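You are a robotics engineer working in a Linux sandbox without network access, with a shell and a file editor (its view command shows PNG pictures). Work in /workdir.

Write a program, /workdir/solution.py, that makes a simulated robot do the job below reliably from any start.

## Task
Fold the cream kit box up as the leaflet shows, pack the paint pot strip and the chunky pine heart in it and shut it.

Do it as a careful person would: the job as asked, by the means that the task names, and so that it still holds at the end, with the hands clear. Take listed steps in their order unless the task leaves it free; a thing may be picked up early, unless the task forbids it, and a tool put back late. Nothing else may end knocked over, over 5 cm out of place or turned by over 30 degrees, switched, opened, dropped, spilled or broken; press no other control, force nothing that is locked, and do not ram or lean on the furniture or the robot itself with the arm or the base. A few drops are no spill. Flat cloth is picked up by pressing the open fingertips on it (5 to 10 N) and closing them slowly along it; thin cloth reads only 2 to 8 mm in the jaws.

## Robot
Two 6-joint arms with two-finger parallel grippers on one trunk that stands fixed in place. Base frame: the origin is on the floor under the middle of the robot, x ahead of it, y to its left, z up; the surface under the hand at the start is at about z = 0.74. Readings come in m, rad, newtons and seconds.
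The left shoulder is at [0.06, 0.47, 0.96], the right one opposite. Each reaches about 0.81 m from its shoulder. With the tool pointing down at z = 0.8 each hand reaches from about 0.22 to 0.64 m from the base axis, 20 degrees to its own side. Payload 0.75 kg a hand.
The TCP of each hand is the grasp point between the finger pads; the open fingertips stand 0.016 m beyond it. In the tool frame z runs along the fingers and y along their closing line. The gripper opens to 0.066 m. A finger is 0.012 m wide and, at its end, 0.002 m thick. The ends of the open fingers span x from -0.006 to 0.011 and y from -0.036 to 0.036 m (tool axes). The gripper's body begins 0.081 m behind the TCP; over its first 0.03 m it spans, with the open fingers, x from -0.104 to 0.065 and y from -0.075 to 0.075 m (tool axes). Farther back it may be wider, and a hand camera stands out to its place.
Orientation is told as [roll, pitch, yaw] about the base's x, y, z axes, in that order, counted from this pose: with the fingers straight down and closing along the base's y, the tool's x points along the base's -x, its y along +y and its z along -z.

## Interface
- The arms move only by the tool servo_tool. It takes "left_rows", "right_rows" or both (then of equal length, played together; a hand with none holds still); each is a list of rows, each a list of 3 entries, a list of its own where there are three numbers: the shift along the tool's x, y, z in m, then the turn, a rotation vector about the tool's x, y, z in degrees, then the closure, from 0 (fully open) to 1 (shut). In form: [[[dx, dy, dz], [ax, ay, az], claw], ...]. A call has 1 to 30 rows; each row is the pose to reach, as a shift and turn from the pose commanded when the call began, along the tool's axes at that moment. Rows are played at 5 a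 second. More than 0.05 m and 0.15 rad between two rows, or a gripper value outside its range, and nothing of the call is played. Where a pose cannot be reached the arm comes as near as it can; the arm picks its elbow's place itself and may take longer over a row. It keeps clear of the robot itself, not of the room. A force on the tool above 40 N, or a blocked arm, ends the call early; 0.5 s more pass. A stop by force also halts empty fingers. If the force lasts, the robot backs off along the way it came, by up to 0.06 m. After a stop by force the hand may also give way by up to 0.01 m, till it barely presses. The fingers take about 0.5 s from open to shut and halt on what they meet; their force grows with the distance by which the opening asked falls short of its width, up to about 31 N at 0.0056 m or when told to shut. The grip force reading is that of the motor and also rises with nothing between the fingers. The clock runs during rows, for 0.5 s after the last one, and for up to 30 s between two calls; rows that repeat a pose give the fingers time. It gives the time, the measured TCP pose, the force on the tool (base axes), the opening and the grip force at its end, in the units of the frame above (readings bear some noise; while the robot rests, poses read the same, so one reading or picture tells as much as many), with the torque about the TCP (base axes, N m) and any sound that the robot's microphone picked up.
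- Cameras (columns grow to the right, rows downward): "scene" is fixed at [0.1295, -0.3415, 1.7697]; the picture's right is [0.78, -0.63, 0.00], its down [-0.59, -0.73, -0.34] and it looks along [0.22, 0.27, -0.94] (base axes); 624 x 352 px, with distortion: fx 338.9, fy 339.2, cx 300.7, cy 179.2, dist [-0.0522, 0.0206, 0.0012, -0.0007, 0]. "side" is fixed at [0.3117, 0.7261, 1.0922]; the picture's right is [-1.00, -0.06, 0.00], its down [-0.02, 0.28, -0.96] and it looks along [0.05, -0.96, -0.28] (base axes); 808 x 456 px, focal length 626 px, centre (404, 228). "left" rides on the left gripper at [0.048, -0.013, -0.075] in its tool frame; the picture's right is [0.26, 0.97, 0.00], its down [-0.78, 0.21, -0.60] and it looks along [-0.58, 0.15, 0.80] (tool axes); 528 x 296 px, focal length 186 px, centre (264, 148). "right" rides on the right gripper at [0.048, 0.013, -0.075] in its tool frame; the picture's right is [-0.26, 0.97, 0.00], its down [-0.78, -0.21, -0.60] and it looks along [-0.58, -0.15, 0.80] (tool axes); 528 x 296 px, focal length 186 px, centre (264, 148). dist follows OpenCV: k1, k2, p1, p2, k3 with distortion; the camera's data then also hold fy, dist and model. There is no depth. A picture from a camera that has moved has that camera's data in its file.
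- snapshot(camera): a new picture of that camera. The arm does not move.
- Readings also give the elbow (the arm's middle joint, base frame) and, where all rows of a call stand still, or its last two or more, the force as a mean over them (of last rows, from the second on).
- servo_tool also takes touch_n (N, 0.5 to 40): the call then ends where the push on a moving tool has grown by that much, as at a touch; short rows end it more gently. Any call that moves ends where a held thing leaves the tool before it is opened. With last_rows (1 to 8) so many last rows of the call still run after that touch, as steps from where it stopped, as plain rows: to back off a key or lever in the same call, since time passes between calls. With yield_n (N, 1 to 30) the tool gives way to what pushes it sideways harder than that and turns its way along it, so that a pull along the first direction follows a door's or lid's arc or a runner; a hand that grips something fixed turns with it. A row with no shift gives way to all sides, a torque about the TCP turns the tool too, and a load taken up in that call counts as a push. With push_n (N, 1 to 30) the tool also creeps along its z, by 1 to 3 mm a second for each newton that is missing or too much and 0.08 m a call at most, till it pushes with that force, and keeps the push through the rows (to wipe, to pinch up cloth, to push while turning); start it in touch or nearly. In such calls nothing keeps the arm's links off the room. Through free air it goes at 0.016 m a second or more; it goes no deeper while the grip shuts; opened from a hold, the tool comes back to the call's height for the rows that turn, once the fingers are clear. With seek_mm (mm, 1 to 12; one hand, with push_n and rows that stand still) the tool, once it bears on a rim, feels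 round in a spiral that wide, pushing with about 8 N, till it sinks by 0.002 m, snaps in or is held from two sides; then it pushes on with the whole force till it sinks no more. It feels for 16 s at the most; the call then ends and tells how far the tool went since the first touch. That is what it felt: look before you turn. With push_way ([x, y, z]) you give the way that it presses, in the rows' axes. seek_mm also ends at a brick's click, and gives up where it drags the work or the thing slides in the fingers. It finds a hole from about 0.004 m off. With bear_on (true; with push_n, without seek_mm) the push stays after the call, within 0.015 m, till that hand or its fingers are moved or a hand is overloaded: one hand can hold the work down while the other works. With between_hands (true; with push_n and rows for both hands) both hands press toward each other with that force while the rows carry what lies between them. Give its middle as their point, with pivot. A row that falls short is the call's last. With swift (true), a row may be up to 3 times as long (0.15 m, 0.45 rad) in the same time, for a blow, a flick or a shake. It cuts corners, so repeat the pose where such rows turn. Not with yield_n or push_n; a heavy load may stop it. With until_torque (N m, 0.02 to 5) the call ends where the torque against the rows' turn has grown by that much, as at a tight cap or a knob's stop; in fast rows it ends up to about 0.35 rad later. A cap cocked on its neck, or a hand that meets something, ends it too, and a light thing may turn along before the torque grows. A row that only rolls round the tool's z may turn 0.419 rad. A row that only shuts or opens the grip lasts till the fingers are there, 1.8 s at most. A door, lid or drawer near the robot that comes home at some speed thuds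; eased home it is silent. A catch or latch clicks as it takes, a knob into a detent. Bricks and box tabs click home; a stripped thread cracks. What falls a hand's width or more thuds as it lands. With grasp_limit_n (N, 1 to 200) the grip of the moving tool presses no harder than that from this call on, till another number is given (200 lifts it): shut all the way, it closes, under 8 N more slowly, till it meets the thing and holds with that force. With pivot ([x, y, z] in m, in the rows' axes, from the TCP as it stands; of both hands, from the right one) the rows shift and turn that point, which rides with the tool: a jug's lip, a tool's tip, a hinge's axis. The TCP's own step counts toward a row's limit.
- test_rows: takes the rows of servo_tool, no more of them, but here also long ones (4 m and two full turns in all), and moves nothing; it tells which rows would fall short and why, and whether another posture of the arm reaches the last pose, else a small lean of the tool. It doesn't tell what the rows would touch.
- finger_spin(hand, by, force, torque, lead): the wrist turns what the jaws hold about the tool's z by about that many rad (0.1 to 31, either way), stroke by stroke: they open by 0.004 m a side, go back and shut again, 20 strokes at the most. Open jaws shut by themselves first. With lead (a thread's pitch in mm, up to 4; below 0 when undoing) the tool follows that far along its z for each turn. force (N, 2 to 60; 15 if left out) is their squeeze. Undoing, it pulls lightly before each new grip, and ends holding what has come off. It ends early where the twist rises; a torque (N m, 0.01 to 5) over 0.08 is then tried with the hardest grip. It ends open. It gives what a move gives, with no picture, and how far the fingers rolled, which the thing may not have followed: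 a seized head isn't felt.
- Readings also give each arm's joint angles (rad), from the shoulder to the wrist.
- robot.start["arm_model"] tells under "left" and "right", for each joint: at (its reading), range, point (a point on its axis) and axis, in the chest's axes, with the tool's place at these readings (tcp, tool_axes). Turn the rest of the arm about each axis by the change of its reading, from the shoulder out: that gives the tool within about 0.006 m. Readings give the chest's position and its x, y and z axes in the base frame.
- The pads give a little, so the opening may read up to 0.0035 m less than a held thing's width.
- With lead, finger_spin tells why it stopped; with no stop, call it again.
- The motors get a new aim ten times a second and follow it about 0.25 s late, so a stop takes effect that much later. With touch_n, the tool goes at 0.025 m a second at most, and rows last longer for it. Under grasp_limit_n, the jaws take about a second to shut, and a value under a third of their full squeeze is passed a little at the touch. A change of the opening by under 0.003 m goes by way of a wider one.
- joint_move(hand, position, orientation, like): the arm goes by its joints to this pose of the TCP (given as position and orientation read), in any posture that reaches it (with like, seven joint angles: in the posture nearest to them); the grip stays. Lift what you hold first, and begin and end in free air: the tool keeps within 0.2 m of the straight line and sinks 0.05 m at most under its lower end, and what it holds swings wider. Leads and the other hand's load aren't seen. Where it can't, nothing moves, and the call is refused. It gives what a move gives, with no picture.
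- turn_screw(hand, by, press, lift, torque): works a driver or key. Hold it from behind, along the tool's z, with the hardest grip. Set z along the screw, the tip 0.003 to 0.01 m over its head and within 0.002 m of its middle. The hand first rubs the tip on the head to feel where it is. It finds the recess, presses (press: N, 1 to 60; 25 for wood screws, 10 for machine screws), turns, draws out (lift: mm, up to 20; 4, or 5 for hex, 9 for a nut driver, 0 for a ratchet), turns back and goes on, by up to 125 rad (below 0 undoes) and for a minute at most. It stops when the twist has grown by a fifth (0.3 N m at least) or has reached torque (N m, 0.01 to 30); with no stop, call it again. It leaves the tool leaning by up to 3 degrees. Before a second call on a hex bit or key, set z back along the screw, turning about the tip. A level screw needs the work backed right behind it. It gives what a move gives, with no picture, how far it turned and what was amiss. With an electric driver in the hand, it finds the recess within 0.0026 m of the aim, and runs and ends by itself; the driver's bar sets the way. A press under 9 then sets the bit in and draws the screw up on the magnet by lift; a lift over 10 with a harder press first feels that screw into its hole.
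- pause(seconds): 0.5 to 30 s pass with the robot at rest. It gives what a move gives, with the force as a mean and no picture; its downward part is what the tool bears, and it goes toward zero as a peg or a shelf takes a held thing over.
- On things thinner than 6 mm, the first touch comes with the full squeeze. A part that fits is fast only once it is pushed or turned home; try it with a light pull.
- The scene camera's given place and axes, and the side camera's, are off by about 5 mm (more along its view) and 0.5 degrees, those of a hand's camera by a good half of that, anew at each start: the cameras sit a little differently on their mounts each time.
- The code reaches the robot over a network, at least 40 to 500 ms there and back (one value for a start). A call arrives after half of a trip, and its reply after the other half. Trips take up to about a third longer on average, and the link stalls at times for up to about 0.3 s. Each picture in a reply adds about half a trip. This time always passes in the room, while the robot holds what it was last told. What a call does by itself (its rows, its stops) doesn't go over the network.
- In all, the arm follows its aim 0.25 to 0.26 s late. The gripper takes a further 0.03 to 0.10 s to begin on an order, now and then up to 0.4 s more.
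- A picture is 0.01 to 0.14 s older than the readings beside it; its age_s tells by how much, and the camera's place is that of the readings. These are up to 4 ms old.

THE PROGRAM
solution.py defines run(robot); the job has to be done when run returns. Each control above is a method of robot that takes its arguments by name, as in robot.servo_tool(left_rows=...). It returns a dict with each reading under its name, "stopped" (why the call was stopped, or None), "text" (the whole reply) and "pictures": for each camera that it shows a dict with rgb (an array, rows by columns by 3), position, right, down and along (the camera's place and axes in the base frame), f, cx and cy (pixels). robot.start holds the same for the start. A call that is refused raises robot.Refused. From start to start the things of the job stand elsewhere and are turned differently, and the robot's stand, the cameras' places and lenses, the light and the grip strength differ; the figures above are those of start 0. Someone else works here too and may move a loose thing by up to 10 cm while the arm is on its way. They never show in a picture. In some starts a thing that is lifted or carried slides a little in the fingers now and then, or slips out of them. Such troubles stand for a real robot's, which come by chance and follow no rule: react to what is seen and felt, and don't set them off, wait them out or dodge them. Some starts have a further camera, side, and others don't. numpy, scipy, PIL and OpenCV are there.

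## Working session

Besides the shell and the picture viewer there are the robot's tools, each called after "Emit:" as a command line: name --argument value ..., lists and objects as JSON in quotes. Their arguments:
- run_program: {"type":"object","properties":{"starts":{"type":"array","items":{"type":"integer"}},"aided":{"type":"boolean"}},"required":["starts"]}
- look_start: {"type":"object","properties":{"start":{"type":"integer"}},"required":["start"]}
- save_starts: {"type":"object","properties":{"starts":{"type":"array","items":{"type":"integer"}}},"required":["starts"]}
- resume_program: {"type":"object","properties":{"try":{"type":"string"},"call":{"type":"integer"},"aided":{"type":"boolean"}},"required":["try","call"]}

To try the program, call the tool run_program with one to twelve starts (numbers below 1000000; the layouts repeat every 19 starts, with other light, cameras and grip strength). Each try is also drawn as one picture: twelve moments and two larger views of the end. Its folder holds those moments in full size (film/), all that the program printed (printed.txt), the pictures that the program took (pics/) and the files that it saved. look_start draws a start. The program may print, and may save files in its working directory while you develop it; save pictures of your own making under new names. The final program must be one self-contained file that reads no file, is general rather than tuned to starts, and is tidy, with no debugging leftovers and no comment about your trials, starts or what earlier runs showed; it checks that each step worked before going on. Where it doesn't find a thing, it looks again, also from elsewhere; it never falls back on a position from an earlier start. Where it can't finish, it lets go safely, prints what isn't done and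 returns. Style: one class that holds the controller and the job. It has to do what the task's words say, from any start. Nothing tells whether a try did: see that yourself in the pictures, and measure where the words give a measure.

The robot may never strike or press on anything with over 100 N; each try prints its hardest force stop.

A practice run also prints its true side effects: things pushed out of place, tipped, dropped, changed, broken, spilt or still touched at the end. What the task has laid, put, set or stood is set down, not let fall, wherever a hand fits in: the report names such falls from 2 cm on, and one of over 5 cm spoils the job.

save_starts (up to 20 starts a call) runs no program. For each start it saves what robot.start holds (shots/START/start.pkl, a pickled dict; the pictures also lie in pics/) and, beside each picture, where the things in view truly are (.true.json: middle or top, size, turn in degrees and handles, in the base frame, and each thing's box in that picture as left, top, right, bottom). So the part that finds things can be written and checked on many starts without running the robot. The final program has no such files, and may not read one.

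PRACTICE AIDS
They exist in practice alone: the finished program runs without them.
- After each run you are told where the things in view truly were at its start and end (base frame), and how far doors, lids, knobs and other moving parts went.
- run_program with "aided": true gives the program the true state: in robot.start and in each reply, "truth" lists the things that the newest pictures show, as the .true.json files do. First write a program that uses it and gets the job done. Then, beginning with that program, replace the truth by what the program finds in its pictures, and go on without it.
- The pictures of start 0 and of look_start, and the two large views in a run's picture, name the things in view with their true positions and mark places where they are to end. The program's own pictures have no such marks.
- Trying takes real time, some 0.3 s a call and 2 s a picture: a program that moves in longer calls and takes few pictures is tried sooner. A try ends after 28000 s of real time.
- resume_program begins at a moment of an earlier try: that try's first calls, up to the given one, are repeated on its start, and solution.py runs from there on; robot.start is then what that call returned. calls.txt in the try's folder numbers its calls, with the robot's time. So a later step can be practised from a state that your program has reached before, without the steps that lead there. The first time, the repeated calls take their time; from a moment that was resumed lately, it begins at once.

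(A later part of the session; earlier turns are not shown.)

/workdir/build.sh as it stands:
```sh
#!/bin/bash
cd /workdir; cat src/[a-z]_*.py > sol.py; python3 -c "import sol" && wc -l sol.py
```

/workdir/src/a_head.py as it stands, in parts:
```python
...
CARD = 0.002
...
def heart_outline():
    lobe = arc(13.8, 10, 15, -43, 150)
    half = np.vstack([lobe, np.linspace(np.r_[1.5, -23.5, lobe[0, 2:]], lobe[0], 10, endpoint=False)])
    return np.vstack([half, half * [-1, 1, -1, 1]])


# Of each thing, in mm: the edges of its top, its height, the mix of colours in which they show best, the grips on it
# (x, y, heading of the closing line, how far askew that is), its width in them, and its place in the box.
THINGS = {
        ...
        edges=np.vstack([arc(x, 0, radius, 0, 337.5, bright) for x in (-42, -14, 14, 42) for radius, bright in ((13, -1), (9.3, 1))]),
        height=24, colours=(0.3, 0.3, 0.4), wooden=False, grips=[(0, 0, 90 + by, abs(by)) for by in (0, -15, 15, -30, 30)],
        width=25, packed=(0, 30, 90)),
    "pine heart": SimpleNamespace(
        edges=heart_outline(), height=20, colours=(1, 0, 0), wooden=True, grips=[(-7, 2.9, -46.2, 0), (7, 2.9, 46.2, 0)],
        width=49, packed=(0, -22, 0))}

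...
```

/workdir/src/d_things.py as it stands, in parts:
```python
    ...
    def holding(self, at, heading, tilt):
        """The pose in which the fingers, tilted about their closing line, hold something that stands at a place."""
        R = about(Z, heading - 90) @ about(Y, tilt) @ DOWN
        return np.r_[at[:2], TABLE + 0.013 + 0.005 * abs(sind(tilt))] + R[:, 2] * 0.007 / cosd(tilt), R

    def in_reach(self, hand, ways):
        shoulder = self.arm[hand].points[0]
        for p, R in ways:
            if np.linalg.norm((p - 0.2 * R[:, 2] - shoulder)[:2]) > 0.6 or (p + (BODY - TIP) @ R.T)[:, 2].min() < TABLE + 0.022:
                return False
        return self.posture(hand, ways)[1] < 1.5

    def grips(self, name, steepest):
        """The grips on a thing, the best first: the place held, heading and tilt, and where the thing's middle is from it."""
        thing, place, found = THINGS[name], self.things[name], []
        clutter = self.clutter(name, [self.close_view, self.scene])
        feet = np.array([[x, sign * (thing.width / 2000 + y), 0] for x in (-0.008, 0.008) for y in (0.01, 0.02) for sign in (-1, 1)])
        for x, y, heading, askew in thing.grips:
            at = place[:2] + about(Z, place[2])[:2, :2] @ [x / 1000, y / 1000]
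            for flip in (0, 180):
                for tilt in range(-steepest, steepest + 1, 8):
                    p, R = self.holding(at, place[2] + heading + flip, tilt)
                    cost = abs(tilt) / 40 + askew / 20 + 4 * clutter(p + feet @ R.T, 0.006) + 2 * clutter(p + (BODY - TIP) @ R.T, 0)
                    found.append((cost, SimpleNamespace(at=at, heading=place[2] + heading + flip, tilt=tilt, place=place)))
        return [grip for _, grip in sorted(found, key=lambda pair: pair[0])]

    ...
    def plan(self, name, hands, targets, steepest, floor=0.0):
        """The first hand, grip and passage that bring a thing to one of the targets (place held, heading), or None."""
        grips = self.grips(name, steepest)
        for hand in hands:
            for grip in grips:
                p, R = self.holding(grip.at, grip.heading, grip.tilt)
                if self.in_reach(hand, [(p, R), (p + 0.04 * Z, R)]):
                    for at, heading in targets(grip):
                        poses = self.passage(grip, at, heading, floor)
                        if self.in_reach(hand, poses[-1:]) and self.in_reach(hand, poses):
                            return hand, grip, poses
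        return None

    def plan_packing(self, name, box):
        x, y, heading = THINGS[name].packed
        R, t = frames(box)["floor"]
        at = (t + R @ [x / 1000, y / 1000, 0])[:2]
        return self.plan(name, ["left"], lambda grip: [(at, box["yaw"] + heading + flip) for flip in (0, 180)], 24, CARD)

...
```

```bash
cd /workdir && sed -n 1,250p src/e_fold.py
```

```text
    # ---- Laying the box out ----

    def find_blank(self):
        """Finds the flat blank from above, or else through the right hand's camera."""
        self.aside(*HANDS)
        self.scene = self.snapshot("scene")
        self.box = self.match_blank(self.scene)
        for y in (-0.2, -0.05, -0.35):
            if not self.box:
                self.go("right", self.vantage("right", np.array([0.4, y, TABLE]), facing("right"), 0.36))
                self.box = self.match_blank(self.look("right"))
        if not self.box:
            raise RuntimeError("the box is nowhere to be seen")

    def learn_arms(self):
        self.find_blank()
        self.study(SIGHTS[:5], 0.04)

    def drag(self, hand, x, y, yaw):
        """Slides the box, which the hand presses down, to a place."""
        (p, R), spin = self.tip(hand), about(Z, yaw - self.box["yaw"])
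        goal = np.array([x, y, 0]) + spin @ (p - [self.box["x"], self.box["y"], 0])
        aim = np.r_[goal[:2], self.aimed(hand)[0][2]]
        for _ in range(4):
            self.move(hand, (aim, spin @ R), step=0.012, swing=0.05)
            miss = (goal - self.tip(hand)[0]) * [1, 1, 0]
            if np.linalg.norm(miss) < 0.003:
                break
            aim = aim + miss * min(1, 0.015 / np.linalg.norm(miss))
        self.move(hand, (np.r_[self.tip(hand)[0][:2], aim[2]],))
        self.box.update(x=x, y=y, yaw=yaw)

    def off(self, x, y, yaw):
        """How far the box's middle, or its end by being turned, is from a place."""
        return max(abs(x - self.box["x"]), abs(y - self.box["y"]), 0.003 * abs(yaw - self.box["yaw"]))

    def shift(self, place, within=0.008):
        """Brings the open box to a place with two fingertips on its floor."""
        for _ in range(4):
            if self.off(*place) < within:
                return
            self.hold_down("right", self.spot(0, 35), self.upright("right"), 0, 10)
            if abs(place[1] - self.box["y"]) > 0.05:
                self.drag("right", place[0], self.box["y"], place[2])
            self.drag("right", *place)
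            self.let_up("right")
            self.go("right", self.overlook("right"))
            self.check("right", moved=0.01)
        raise RuntimeError("the box doesn't slide into place")

    def lay_out(self):
        self.find_blank()
        self.go("right", self.overlook("right"))
        self.check("right", moved=0.012)
        self.shift(FAR_SIDE_PLACE)
        self.study(SIGHTS, 0)

    # ---- Bending a panel up off the table ----

    def crease(self, name, along, R):
        """Gives the ways of a hand that closes across a crease of the flat drawing, so many mm along it.

        A way is told by one fingertip (-1 the inner, 1 the outer, 0 their middle): how far out from the crease and above
        the card it is, the gap, the tilt toward the box, and how hard that fingertip presses down and pulls inward."""
        panel, (B, t) = PANELS[name], frames(self.box)["floor"]
        out = B @ panel.way
        origin = t + B @ (panel.at + along / 1000 * abs(panel.axis)) + Z * (CARD / 2 + 0.005 * abs(R[2, 0]))

        def way(finger, u, z, gap=66, tilt=0, force=0, pull=0):
            lever, push = (cosd(tilt) * out + sind(tilt) * Z) * finger * gap / 2000, -force * Z - pull * out
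            return origin + (u * out + z * Z) / 1000 - lever, about(np.cross(out, Z), tilt) @ R, 1 - gap / 66, np.r_[push, np.cross(lever, push)]
        return way

    def felt(self, hand, name):
        """Where the inner fingertip is, in mm out from a panel's crease and above the card, and the gap."""
        panel, (B, t), (p, R) = PANELS[name], frames(self.box)["floor"], self.tip(hand)
        out = B @ panel.way
        at = 1000 * (p - t - B @ panel.at) - R[:, 1] * np.sign(R[:, 1] @ out) * self.opening(hand) / 2
        return at @ out, at[2] - 1, self.opening(hand)

    def straddle(self, hand, name, along, inside, gap, tilt, top, force):
        """Sets one fingertip on the card, so many mm inside a crease, with the other one beyond the panel's edge."""
        def course(spin):
            way = self.crease(name, along, self.upright(hand, spin))
            return [way(-1, 3 - inside, 70, gap, tilt)] + [way(-1, -inside, 0, 60, t) for t in np.linspace(tilt, top, 4)]

        spin = min((90, -90) if PANELS[name].way[0] else (0, 180), key=lambda spin: self.posture(hand, course(spin))[1])
        self.go(hand, *course(spin))
        self.check(hand, moved=0.003, **{name: 2})
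        way = self.crease(name, along, self.upright(hand, spin))
        rows = self.route(hand, [way(-1, 3 - inside, z, gap, tilt) for z in (25, 10)], 0.02)
        rows += [self.route(hand, [way(-1, -inside, z, gap, tilt, f)])[-1] for z, f in ((5, 0), (1, 0), (0, force / 2), (0, force))]
        self.play({hand: rows})
        return way

    def let_go(self, hand, name, way, tilt, expected):
        """Lifts the hand off a bent panel and looks how that has come to rest."""
        u, z, gap = self.felt(hand, name)
        self.arm[hand].claw = 1 - gap / 66
        self.move(hand, way(-1, u, z + 3, gap, tilt), way(-1, u, z + 12, min(gap + 10, 66), tilt - 5), pace=0.2)
        self.move(hand, way(-1, u + 6, 80, 66, 0), grasp_limit_n=200)
        self.box[name] = expected
        self.check(hand, moved=0.006, **{name: 12})

    def pinch(self, hand, name, along, flat):
        """Pinches a low panel between a fingertip pressed on the card and one at its edge, and tilts it up about the first."""
        length, angle, top, force = LENGTH[name], 0 if flat else max(self.box[name], 3), 38, 17
        inside = 5 if flat else 61 - length * cosd(angle)
        tilt = -2 if flat else -1 if angle < 8 else 0
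        way = self.straddle(hand, name, along, inside, min(66, length + inside + 6), tilt, top, force)
        u, z, _ = self.felt(hand, name)
        p, R, _, load = way(-1, u, z, length * cosd(angle) - u, tilt, force, 3)
        if flat:
            for tight in (2.5, 5.7):
                self.move(hand, (p, R, 1 - (length - u - tight) / 66, load), pace=0.07)
                if self.now[hand + "_grip_force"] > 4:
                    break
        else:
            self.play({hand: [(self.solve(hand, p, R, self.arm[hand].aim)[0], 1, load)] * 4}, grasp_limit_n=5)
        u, z, gap = self.felt(hand, name)
        ways = []
        for t in np.arange(tilt + 1, top, 1.5 if flat else 2.5):
            wider = np.sqrt(length ** 2 - (length * sind(angle) - u * sind(t)) ** 2) - u * cosd(t) - length * cosd(angle) + u
            p, R, _, load = way(-1, u, z + 2 * sind(t), gap + (0 if flat else wider), t, force, 3)
            ways.append((p, R, None, load))
        self.move(hand, *ways)
        self.let_go(hand, name, way, top, 10 if flat else 20 + 0.7 * angle)

    def sweep(self, hand, name, along, angle, force):
        """Holds the card with one fingertip and closes the other one, tilted, over a raised panel to fold it far over."""
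        length, top = LENGTH[name], 24
        way = self.straddle(hand, name, along, min(62 - length * cosd(self.box[name]), 0.95 * length), 66, 2, top, force)
        u, z, _ = self.felt(hand, name)
        z += 2 * sind(top)
        angle = min(angle, 87 + top + np.degrees(np.arcsin(min(-u * cosd(top) / length, 1))))
        gap = (z * cosd(angle) - u * sind(angle)) / sind(angle - top) - 1
        self.move(hand, *[way(-1, u, z, min(0.65 * length - u * cosd(t), 62), t, force, 3) for t in np.linspace(2, top, 3)],
                  way(-1, u, z, gap, top, force, 3), pace=0.08)
        self.let_go(hand, name, way, top, 0.6 * (angle - 22))

    def lift(self, hand, name, along, least, place=None):
        """Pinches a panel up, again and again, till it stands at this angle by itself."""
        flat = False
        for _ in range(10):
            if self.box[name] >= least:
                return
            if place:
                self.shift(place, 0.012)
            flat = self.box[name] < 8 and not flat
            self.pinch(hand, name, along, flat)
        raise RuntimeError(f"the {name} doesn't come up")

    def bend(self, hand, name, along, rest, angle, force, place=None):
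        """Bends a panel up off the table, and over to this angle till it comes to rest as steep as asked."""
        for sweeps in range(6):
            self.lift(hand, name, along, 40, place)
            if self.box[name] > rest + 2 - 2 * sweeps:
                return
            if place:
                self.shift(place, 0.014)
            self.sweep(hand, name, along, angle, force)
        raise RuntimeError(f"the {name} doesn't stay up")

    # ---- The tray ----

    def fold_sides(self):
        self.aside("left")
        self.bend("right", "left side", 55, 85, 162, 18, FAR_SIDE_PLACE)
        x, y, yaw = NEAR_SIDE_PLACE
        room = min(self.stand_room("right", self.posture("right", [(np.array([x - 0.108, y - 0.05, TABLE]), R)])[0])
                   for R in (about(Z, yaw - 180) @ facing("right", spin) for spin in (90, -90)))
        self.bend("right", "right side", 55, 85, 162, 18, (x + np.clip(0.01 - room, -0.012, 0.02), y, yaw))

    def hold_flat(self, hand):
        """Holds the box by the wall that still lies flat on the hand's own side."""
        self.hold_down(hand, self.spot(0, -118 * SIDE[hand]), self.upright(hand, 90, 15), 0.6, 10)

    def fold_ear(self, hand, name, rest):
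        """Takes an ear by its top edge and turns it about its crease."""
        panel, side = PANELS[name], PANELS[PANELS[name].parent]

        def way(angle, flip, up=0, gap=0):
            B, t = frames({**self.box, name: angle})[name]
            top, across = B @ side.way, flip * B[:, 2]
            R = np.array([np.cross(top, across), across, -top]).T
            return t + B @ (side.at + side.way * (41 + up) / 1000 + panel.way * 0.113) + 0.003 * R[:, 0], R, 1 - gap / 66

        def course(flip):
            return [way(self.box[name], flip, 45, 40)] + [way(angle, flip) for angle in np.linspace(self.box[name], overbend(rest), 12)]

        flip = min((1, -1), key=lambda flip: self.posture(hand, course(flip))[1] + max(-R[0, 0] for _, R, _ in course(flip)))
        self.go(hand, *course(flip))
        self.check(hand, **{name: 4, panel.parent: 3})
        self.move(hand, way(self.box[name], flip, 0, 40), step=0.02)
        self.move(hand, way(self.box[name], flip), pace=0.15)
        if self.opening(hand) > 0.5:
            self.move(hand, *course(flip)[2:], swing=0.13)
            self.move(hand, *[way(angle, flip) for angle in np.linspace(overbend(rest), rest, 6)[1:]], swing=0.13)
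            self.box[name] = rest - 4
        self.move(hand, way(self.box[name], flip, 0, 30), way(self.box[name], flip, 60, 66), pace=0.15)
        self.check(hand, **{name: 15, panel.parent: 3})

    def fold_ears(self):
        self.shift(WORK_PLACE, 0.012)
        for hand, end, rest in (("right", "back", 93), ("left", "front", 90)):
            ears = [name for name in (f"left {end} ear", f"right {end} ear") if self.box[name] < 78]
            if ears:
                self.hold_flat(OTHER[hand])
                for name in ears:
                    for _ in range(3):
                        self.fold_ear(hand, name, rest)
                        if self.box[name] > 78:
                            break
                    else:
                        raise RuntimeError(f"the {name} doesn't stay in")
                self.let_up(OTHER[hand])

    def raise_front(self):
        """Lifts the front wall by the inner wall, which stands up from its end."""
        way = self.crease("front", 0, self.upright("left"))
        self.go("left", way(0, 60, 35, 40))
        self.move("left", way(0, 58.3, 35, 0), pace=0.15)
        if self.opening("left") < 0.5:
            raise RuntimeError("the fingers missed the inner wall")
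        self.move("left", *[way(0, 58.3 * cosd(a) - 36 * sind(a / 4), 58.3 * sind(a) + 36 * cosd(a / 4) - 1, 0, a / 4)
                            for a in np.linspace(0, 66, 9)[1:]])
        self.move("left", way(0, 30, 88, 50, 10), way(0, 35, 110, 66), pace=0.15)
        self.box.update(front=27, inner=65)
        self.check("left", moved=0.002, front=10, inner=10)

    def roll_front(self):
        """One pad scoops the front wall upright; then the other finger rolls the inner wall over and down against it."""
        way = self.crease("front", 0, self.upright("left"))
        first = max(self.box["front"] - 15, 12)
        u, z = 47 * cosd(first), 47 * sind(first)
        self.move("left", way(-1, 50, 110, 66, -45), way(1, u + 45, z + 45, 66, -45), way(1, u, z, 66, -45), step=0.02)
        self.move("left", *[way(1, 48 * cosd(a), 48 * sind(a), 66, -45) for a in np.linspace(first + 8, 90, 8)])
        for low, u, z in ((46, 31, 74), (36, 34, 59), (28, 36, 47), (22, 36, 33), (20, 34, 24)):
            self.move("left", way(1, 1, low, np.hypot(u + 1, z - low), -np.degrees(np.arctan2(z - low, u + 1))), pace=0.1, step=0.008)
        self.move("left", way(1, 1, 24, 5), pace=0.1, step=0.008)
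        self.box.update(front=90, ridge=55, inner=120)

    def lock_front(self):
        """The left fingers keep the double wall together while the right ones press its top, till the tabs click home."""
        way, R = self.crease("front", -50, self.upright("left")), self.upright("right", 55, 15, 20)
        self.move("left", self.crease("front", 0, self.upright("left"))(1, 1, 24, 24), way(1, 1, 24, 24), pace=0.1, step=0.012)
        self.move("left", way(1, 1, 24, 5), pace=0.1)
        self.let_up("right", 0.07)
        self.move("right", (self.spot(52, -30, 75), R, 1), (self.spot(52, -77, 70),))
        self.move("right", (self.spot(52, -77, 60),), step=0.005)
```

```bash
cd /workdir && sed -n 250,480p src/e_fold.py
```

```text
        self.move("right", (self.spot(52, -77, 60),), step=0.005)
        for gap in (8, 4.9, 10):
            self.move("left", way(1, 1, 24, 14), pace=0.05)
            self.move("left", way(1, 1, 24, gap), pace=0.05)
            for force in (10, 22):
                self.move("right", (self.spot(52, -77, 53), R, 1, np.r_[-force * Z, 0, 0, 0]))
            if not self.clicked:
                self.call("pause", seconds=2)
            self.move("right", (self.spot(52, -77, 60), R, 1, SLACK))
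            if self.clicked:
                break
        self.move("right", (self.spot(60, -30, 90),))
        self.move("left", way(1, 6, 24, 34), pace=0.1)
        self.move("left", way(1, 12, 24, 34), way(1, 12, 90, 34))

    def fold_front(self):
        if not self.clicked:
            self.shift(WORK_PLACE, 0.025)
            if self.box["front"] < 15 and self.box["inner"] < 62:
                self.hold_flat("right")
                self.bend("left", "inner", 0, 74, 145, 13)
                self.let_up("right")
            self.hold_down("right", self.spot(0, 50), self.upright("right", 0, 15), 0.6, 12)
            self.go("left", self.crease("front", 0, self.upright("left"))(0, 50, 110, 66))
            self.check("left", inner=4, front=3)
            if self.box["front"] < 15:
                self.raise_front()
            self.roll_front()
            self.lock_front()
        if not self.clicked:
            self.box.update(front=52, ridge=35, inner=75)
            raise RuntimeError("the inner wall's tabs didn't click")
        self.box.update({name: 89 for name in PANELS if "side" in name or "front" in name}, ridge=90, inner=90)
        self.survey()

    # ---- The lid ----

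    def hold_tray(self):
        """Holds the tray down by its floor, at the work place."""
        self.hold_down("left", self.spot(0, -20), self.upright("left", 90, 30), 0.1, 8)
        if self.off(*WORK_PLACE) > 0.008:
            self.drag("left", *WORK_PLACE)
        self.press("left", 15)

    def by_edge(self, name, x, y, angles, gap=0, up=0, flip=1, slant=0):
        """The way in which the fingers come along the lid from its far end and take a panel at a point of the drawing."""
        B, t = frames({**self.box, **angles})[name]
        R = about(B[:, 2], -slant) @ np.array([flip * B[:, 0], flip * B[:, 2], -B[:, 1]]).T
        return t + B @ np.array([x, y, 0]) / 1000 - R[:, 2] * up / 1000, R, 1 - gap / 66

    def by_flap(self, angles, gap=0, up=0):
        return self.by_edge("flap", 0, 316, dict(zip(("back", "lid", "flap"), angles)), gap, up)

    def lid_angles(self):
        return self.box["back"], self.box["lid"], self.box["flap"]

    def take_flap(self):
        """Takes the flap by its end: from the table by getting a finger under it, or else along it."""
        if self.box["back"] + self.box["lid"] < 12:
            self.box.update(back=0, lid=0)
            self.lift("right", "flap", 0, 13)
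            self.box.update(lid=3, flap=32)
            (p, R, claw), out = self.by_flap(self.lid_angles(), 52), 0.018 * frames(self.box)["floor"][0][:, 1]
            self.go("right", (p + out + 0.02 * Z, R, claw))
            self.move("right", (p + out,), (p,), step=0.008)
        else:
            self.go("right", self.by_flap(self.lid_angles(), 50, 40))
            self.check("right", moved=0.002, back=4, lid=5, flap=5)
            self.move("right", self.by_flap(self.lid_angles(), 50), step=0.02)
        self.move("right", self.by_flap(self.lid_angles()), pace=0.15)
        if self.opening("right") < 0.5:
            raise RuntimeError("the fingers missed the flap")

    def lead_lid(self, *stops):
        """Leads the back wall, the lid and the flap by the flap through these sets of their angles, and lets go at the last."""
        for stop in stops:
            first = np.array(self.lid_angles())
            self.move("right", *map(self.by_flap, np.linspace(first, stop, int(abs(stop - first).max() / 10) + 2)[1:]))
            if self.opening("right") < 0.5:
                raise RuntimeError("the flap slipped out of the fingers")
            self.box.update(zip(("back", "lid", "flap"), stop))
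        self.move("right", self.by_flap(stops[-1], 50), self.by_flap(stops[-1], 66, 50), pace=0.15)

    def raise_lid(self):
        self.take_flap()
        self.lead_lid((0, 60, 10), (0, 105, -15), (45, 60, -15), (85, 36, -26), (35, 45, 0))
        self.check("right", moved=0.002, back=6, lid=6, flap=10)

    def fold_wing(self, name, rest):
        """Takes a wing of the standing lid by its end and turns it about its crease."""
        sign = PANELS[name].way[0]

        def way(angle, flip, up=0, gap=0):
            was = np.array(self.lid_angles()[:2])
            back, lid = was + ([34, 42] - was) * min((angle - self.box[name]) / 75, 1)
            return self.by_edge(name, 107 * sign, 254, {name: angle, "back": back, "lid": lid}, gap, up, flip, 20 * sign)

        def course(flip):
            return [way(self.box[name], flip, 45, 50)] + [way(angle, flip) for angle in np.linspace(self.box[name], overbend(rest), 12)]

        flip = min((1, -1), key=lambda flip: self.posture("right", course(flip))[1])
        self.go("right", *course(flip))
        self.check("right", moved=0.002, back=4, lid=4, **{name: 4})
        self.move("right", way(self.box[name], flip, 0, 50), step=0.02)
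        self.move("right", way(self.box[name], flip), pace=0.15)
        if self.opening("right") > 0.5:
            self.move("right", *course(flip)[2:], swing=0.13)
            self.box.update(back=34, lid=42)
            self.move("right", *[way(angle, flip) for angle in np.linspace(overbend(rest), rest, 6)[1:]], swing=0.13)
            self.box[name] = rest - 3
        self.move("right", way(self.box[name], flip, 0, 30), way(self.box[name], flip, 60, 40), pace=0.15)
        self.check("right", moved=0.002, back=5, lid=5, **{name: 15})

    def fold_flap(self):
        self.take_flap()
        self.lead_lid((10, 25, 50), (0, 15, 126), (18, 45, 48))
        self.box.update(back=13, lid=39, flap=56)
        self.check("right", moved=0.002, back=5, lid=5, flap=8)

    def fold_lid(self):
        self.hold_tray()
        for name in ("left wing", "right wing"):
            for _ in range(3):
                if self.box[name] > 76:
                    break
                if self.box["back"] < 15 or self.box["lid"] < 25:
                    self.raise_lid()
                self.fold_wing(name, 90.5)
            if self.box[name] <= 76:
                raise RuntimeError(f"the {name} doesn't stay in")
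        self.fold_flap()
        if self.box["flap"] < 42:
            raise RuntimeError("the flap doesn't stay in")
        self.let_up("left", 0.09)

    def astride(self, y, z, gap=0, lean=50):
        """The right hand's way behind the lid, told by where its upper fingertip is over the floor."""
        return self.spot(0, y + gap / 2 * cosd(lean), z - gap / 2 * sind(lean)), self.upright("right", 0, lean), 1 - gap / 66

    def poke(self, y, z, lean=35):
        return self.spot(0, y, z), self.upright("left", 0, lean), 1

    def nudge(self, hand, *ways):
        self.move(hand, *ways, step=0.012, pace=0.12)
        if np.linalg.norm(self.tip(hand)[0] - ways[-1][0]) > 0.012:
            raise RuntimeError("the lid jams")

    def shut(self):
        """The right hand brings the back wall up and the lid down; the left one backs the tray, then tucks the flap in."""
        self.survey(0.004, back=4, lid=4, flap=4)
        self.play({"left": self.travel("left", [self.poke(-100, 35, 45)]), "right": self.travel("right", [self.astride(300, 70)])})
        self.move("left", self.poke(-82, 35, 45))
        for leg in (((230, 85), (180, 105), (135, 95), (135, 70)), ((140, 52), (125, 52)), ((110, 65, 10), (95, 73, 30)),
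                    ((76, 77, 50),), ((60, 78, 58),), ((48, 76, 66),), ((36, 74, 66, 41),)):
            self.nudge("right", *[self.astride(*stop) for stop in leg])
        self.box.update(back=90, lid=66, flap=56)
        self.nudge("left", self.poke(-100, 35, 45), self.poke(-125, 50), self.poke(-115, 88))
        self.nudge("left", self.poke(-102, 86), self.poke(-82, 70))
        self.nudge("left", self.poke(-62, 60))
        self.nudge("right", self.astride(34, 68, 64, 36))
        self.nudge("right", self.astride(32.4, 62.4, 62.1, 30.7))
        self.nudge("left", self.poke(-100, 72))
        self.nudge("right", self.astride(31.5, 54, 59, 23))
        self.nudge("left", self.poke(-90, 90), self.poke(-58, 75, 30), self.poke(-58, 52, 30))
        self.nudge("right", self.astride(34, 65, 66, 20), self.astride(60, 140, 66, 20))
        self.nudge("left", self.poke(-58, 70, 30), self.poke(-80, 140, 30))
        self.box.update(back=89, lid=92, flap=86)
        self.survey(back=4, lid=8)
        if self.box["back"] + self.box["lid"] < 172:
            raise RuntimeError("the lid doesn't stay shut")

    # ---- The job ----

    def withdraw(self):
        """Lets go of the card and draws both hands back the way they point."""
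        for hand in HANDS:
            try:
                if self.opening(hand) < 50:
                    self.release(hand, 14)
                p, R = self.aimed(hand)
                if p[2] < self.headroom(hand):
                    self.move(hand, (p - 0.01 * R[:, 2], R, None, SLACK), (p - 0.04 * R[:, 2] + 0.04 * Z,), step=0.015)
                self.move(hand, (None, None, 0), grasp_limit_n=200)
            except RuntimeError:
                continue

    def run(self):
        ears = [name for name in PANELS if "ear" in name]
        steps = [("finding the box", self.learn_arms, []),
                 ("clearing the work place", self.park, []),
                 ("laying the box out", self.lay_out, []),
                 ("folding the sides up", self.fold_sides, ["left side", "right side"]),
                 ("folding the ears in", self.fold_ears, ears),
                 ("rolling the front wall over", self.fold_front, ["front", "ridge", "inner"]),
                 ("folding the lid, its wings and its flap", self.fold_lid, ["back", "lid", "left wing", "right wing", "flap"]),
                 ("packing the strip and the heart", self.pack, ["back", "lid"]),
                 ("shutting the lid", self.shut, ["back", "lid", "flap"])]
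        for hand in HANDS:
            self.find_fingers(hand)
            self.settle(hand)
        for done, (what, step, panels) in enumerate(steps):
            trouble = self.attempt(step, panels)
            if trouble:
                print(f"Not done, because {trouble}:", "; ".join(what for what, _, _ in steps[done:]))
                break
        self.attempt(lambda: self.aside(*HANDS), [])

    def attempt(self, step, panels):
        """Does a step; after trouble, draws back, looks at these panels anew and tries again. Gives the lasting trouble."""
        trouble = None
        for _ in range(4):
            try:
                if trouble and panels:
                    self.survey(0.02, **{name: 20 for name in panels})
                    self.survey(0.005, **{name: 6 for name in panels})
                step()
                return None
            except RuntimeError as error:
                trouble = str(error)
                self.withdraw()
        return trouble


def run(robot):
    BoxPacker(robot).run()
```

```bash
cd /workdir && python3 - <<'E'
import re
p='src/a_head.py'; s=open(p).read()
s=s.replace("""# (x, y, heading of the closing line, how far askew that is), its width in them, and its place in the box.""","""# (x, y, heading of the closing line, how awkward that is), its width in them, and its place in the box.""")
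s=s.replace("""        height=24, colours=(0.3, 0.3, 0.4), wooden=False, grips=[(0, 0, 90 + by, abs(by)) for by in (0, -15, 15, -30, 30)],
        width=25, packed=(0, 30, 90)),""","""        height=24, colours=(0.3, 0.3, 0.4), wooden=False, width=25, packed=(0, 30, 90),
        grips=[(x, 0, 90 + by, abs(by) + abs(x)) for x in (0, -28, 28, -42, 42) for by in (0, -15, 15, -30, 30)]),""")
s=s.replace("""        edges=heart_outline(), height=20, colours=(1, 0, 0), wooden=True, grips=[(-7, 2.9, -46.2, 0), (7, 2.9, 46.2, 0)],
        width=49, packed=(0, -22, 0))}""","""        edges=heart_outline(), height=20, colours=(1, 0, 0), wooden=True, width=49, packed=(0, -22, 0),
        grips=[(-7, 2.9, -46.2, 0), (7, 2.9, 46.2, 0)])}""")
open(p,'w').write(s)
p='src/d_things.py'; s=open(p).read()
s=s.replace("for x, y, heading, askew in thing.grips:","for x, y, heading, awkward in thing.grips:").replace("askew / 20","awkward / 20")
s=s.replace("""        at = (t + R @ [x / 1000, y / 1000, 0])[:2]
        return self.plan(name, ["left"], lambda grip: [(at, box["yaw"] + heading + flip) for flip in (0, 180)], 24, CARD)""","""        targets = [((t + R @ [x / 1000, y / 1000, 0])[:2], box["yaw"] + heading + flip) for flip in (0, 180)]
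        return self.plan(name, ["left"], lambda grip: targets * int(np.linalg.norm(grip.at - grip.place[:2]) < 0.01), 24, CARD)""")
s=s.replace("""                p, R = self.holding(grip.at, grip.heading, grip.tilt)
                if self.in_reach(hand, [(p, R), (p + 0.04 * Z, R)]):""","""                p, R = self.holding(grip.at, grip.heading, grip.tilt)
                if self.in_reach(hand, [(p, R), (p + 0.04 * Z, R)]):""")
open(p,'w').write(s)
E
./build.sh; cat solution.py; ls runs | tail -5; free -m; nproc
```

```text
1419 sol.py
import sys; sys.path.insert(0,'/workdir')
from dv import *
def run(robot):
    s=Dev(robot); s.tries=2; s.run()
078_start7
079_start13
079_start15
079_start3
079_start7
               total        used        free      shared  buff/cache   available
Mem:            3984         320        3542          13         342        3663
Swap:              0           0           0
2
```

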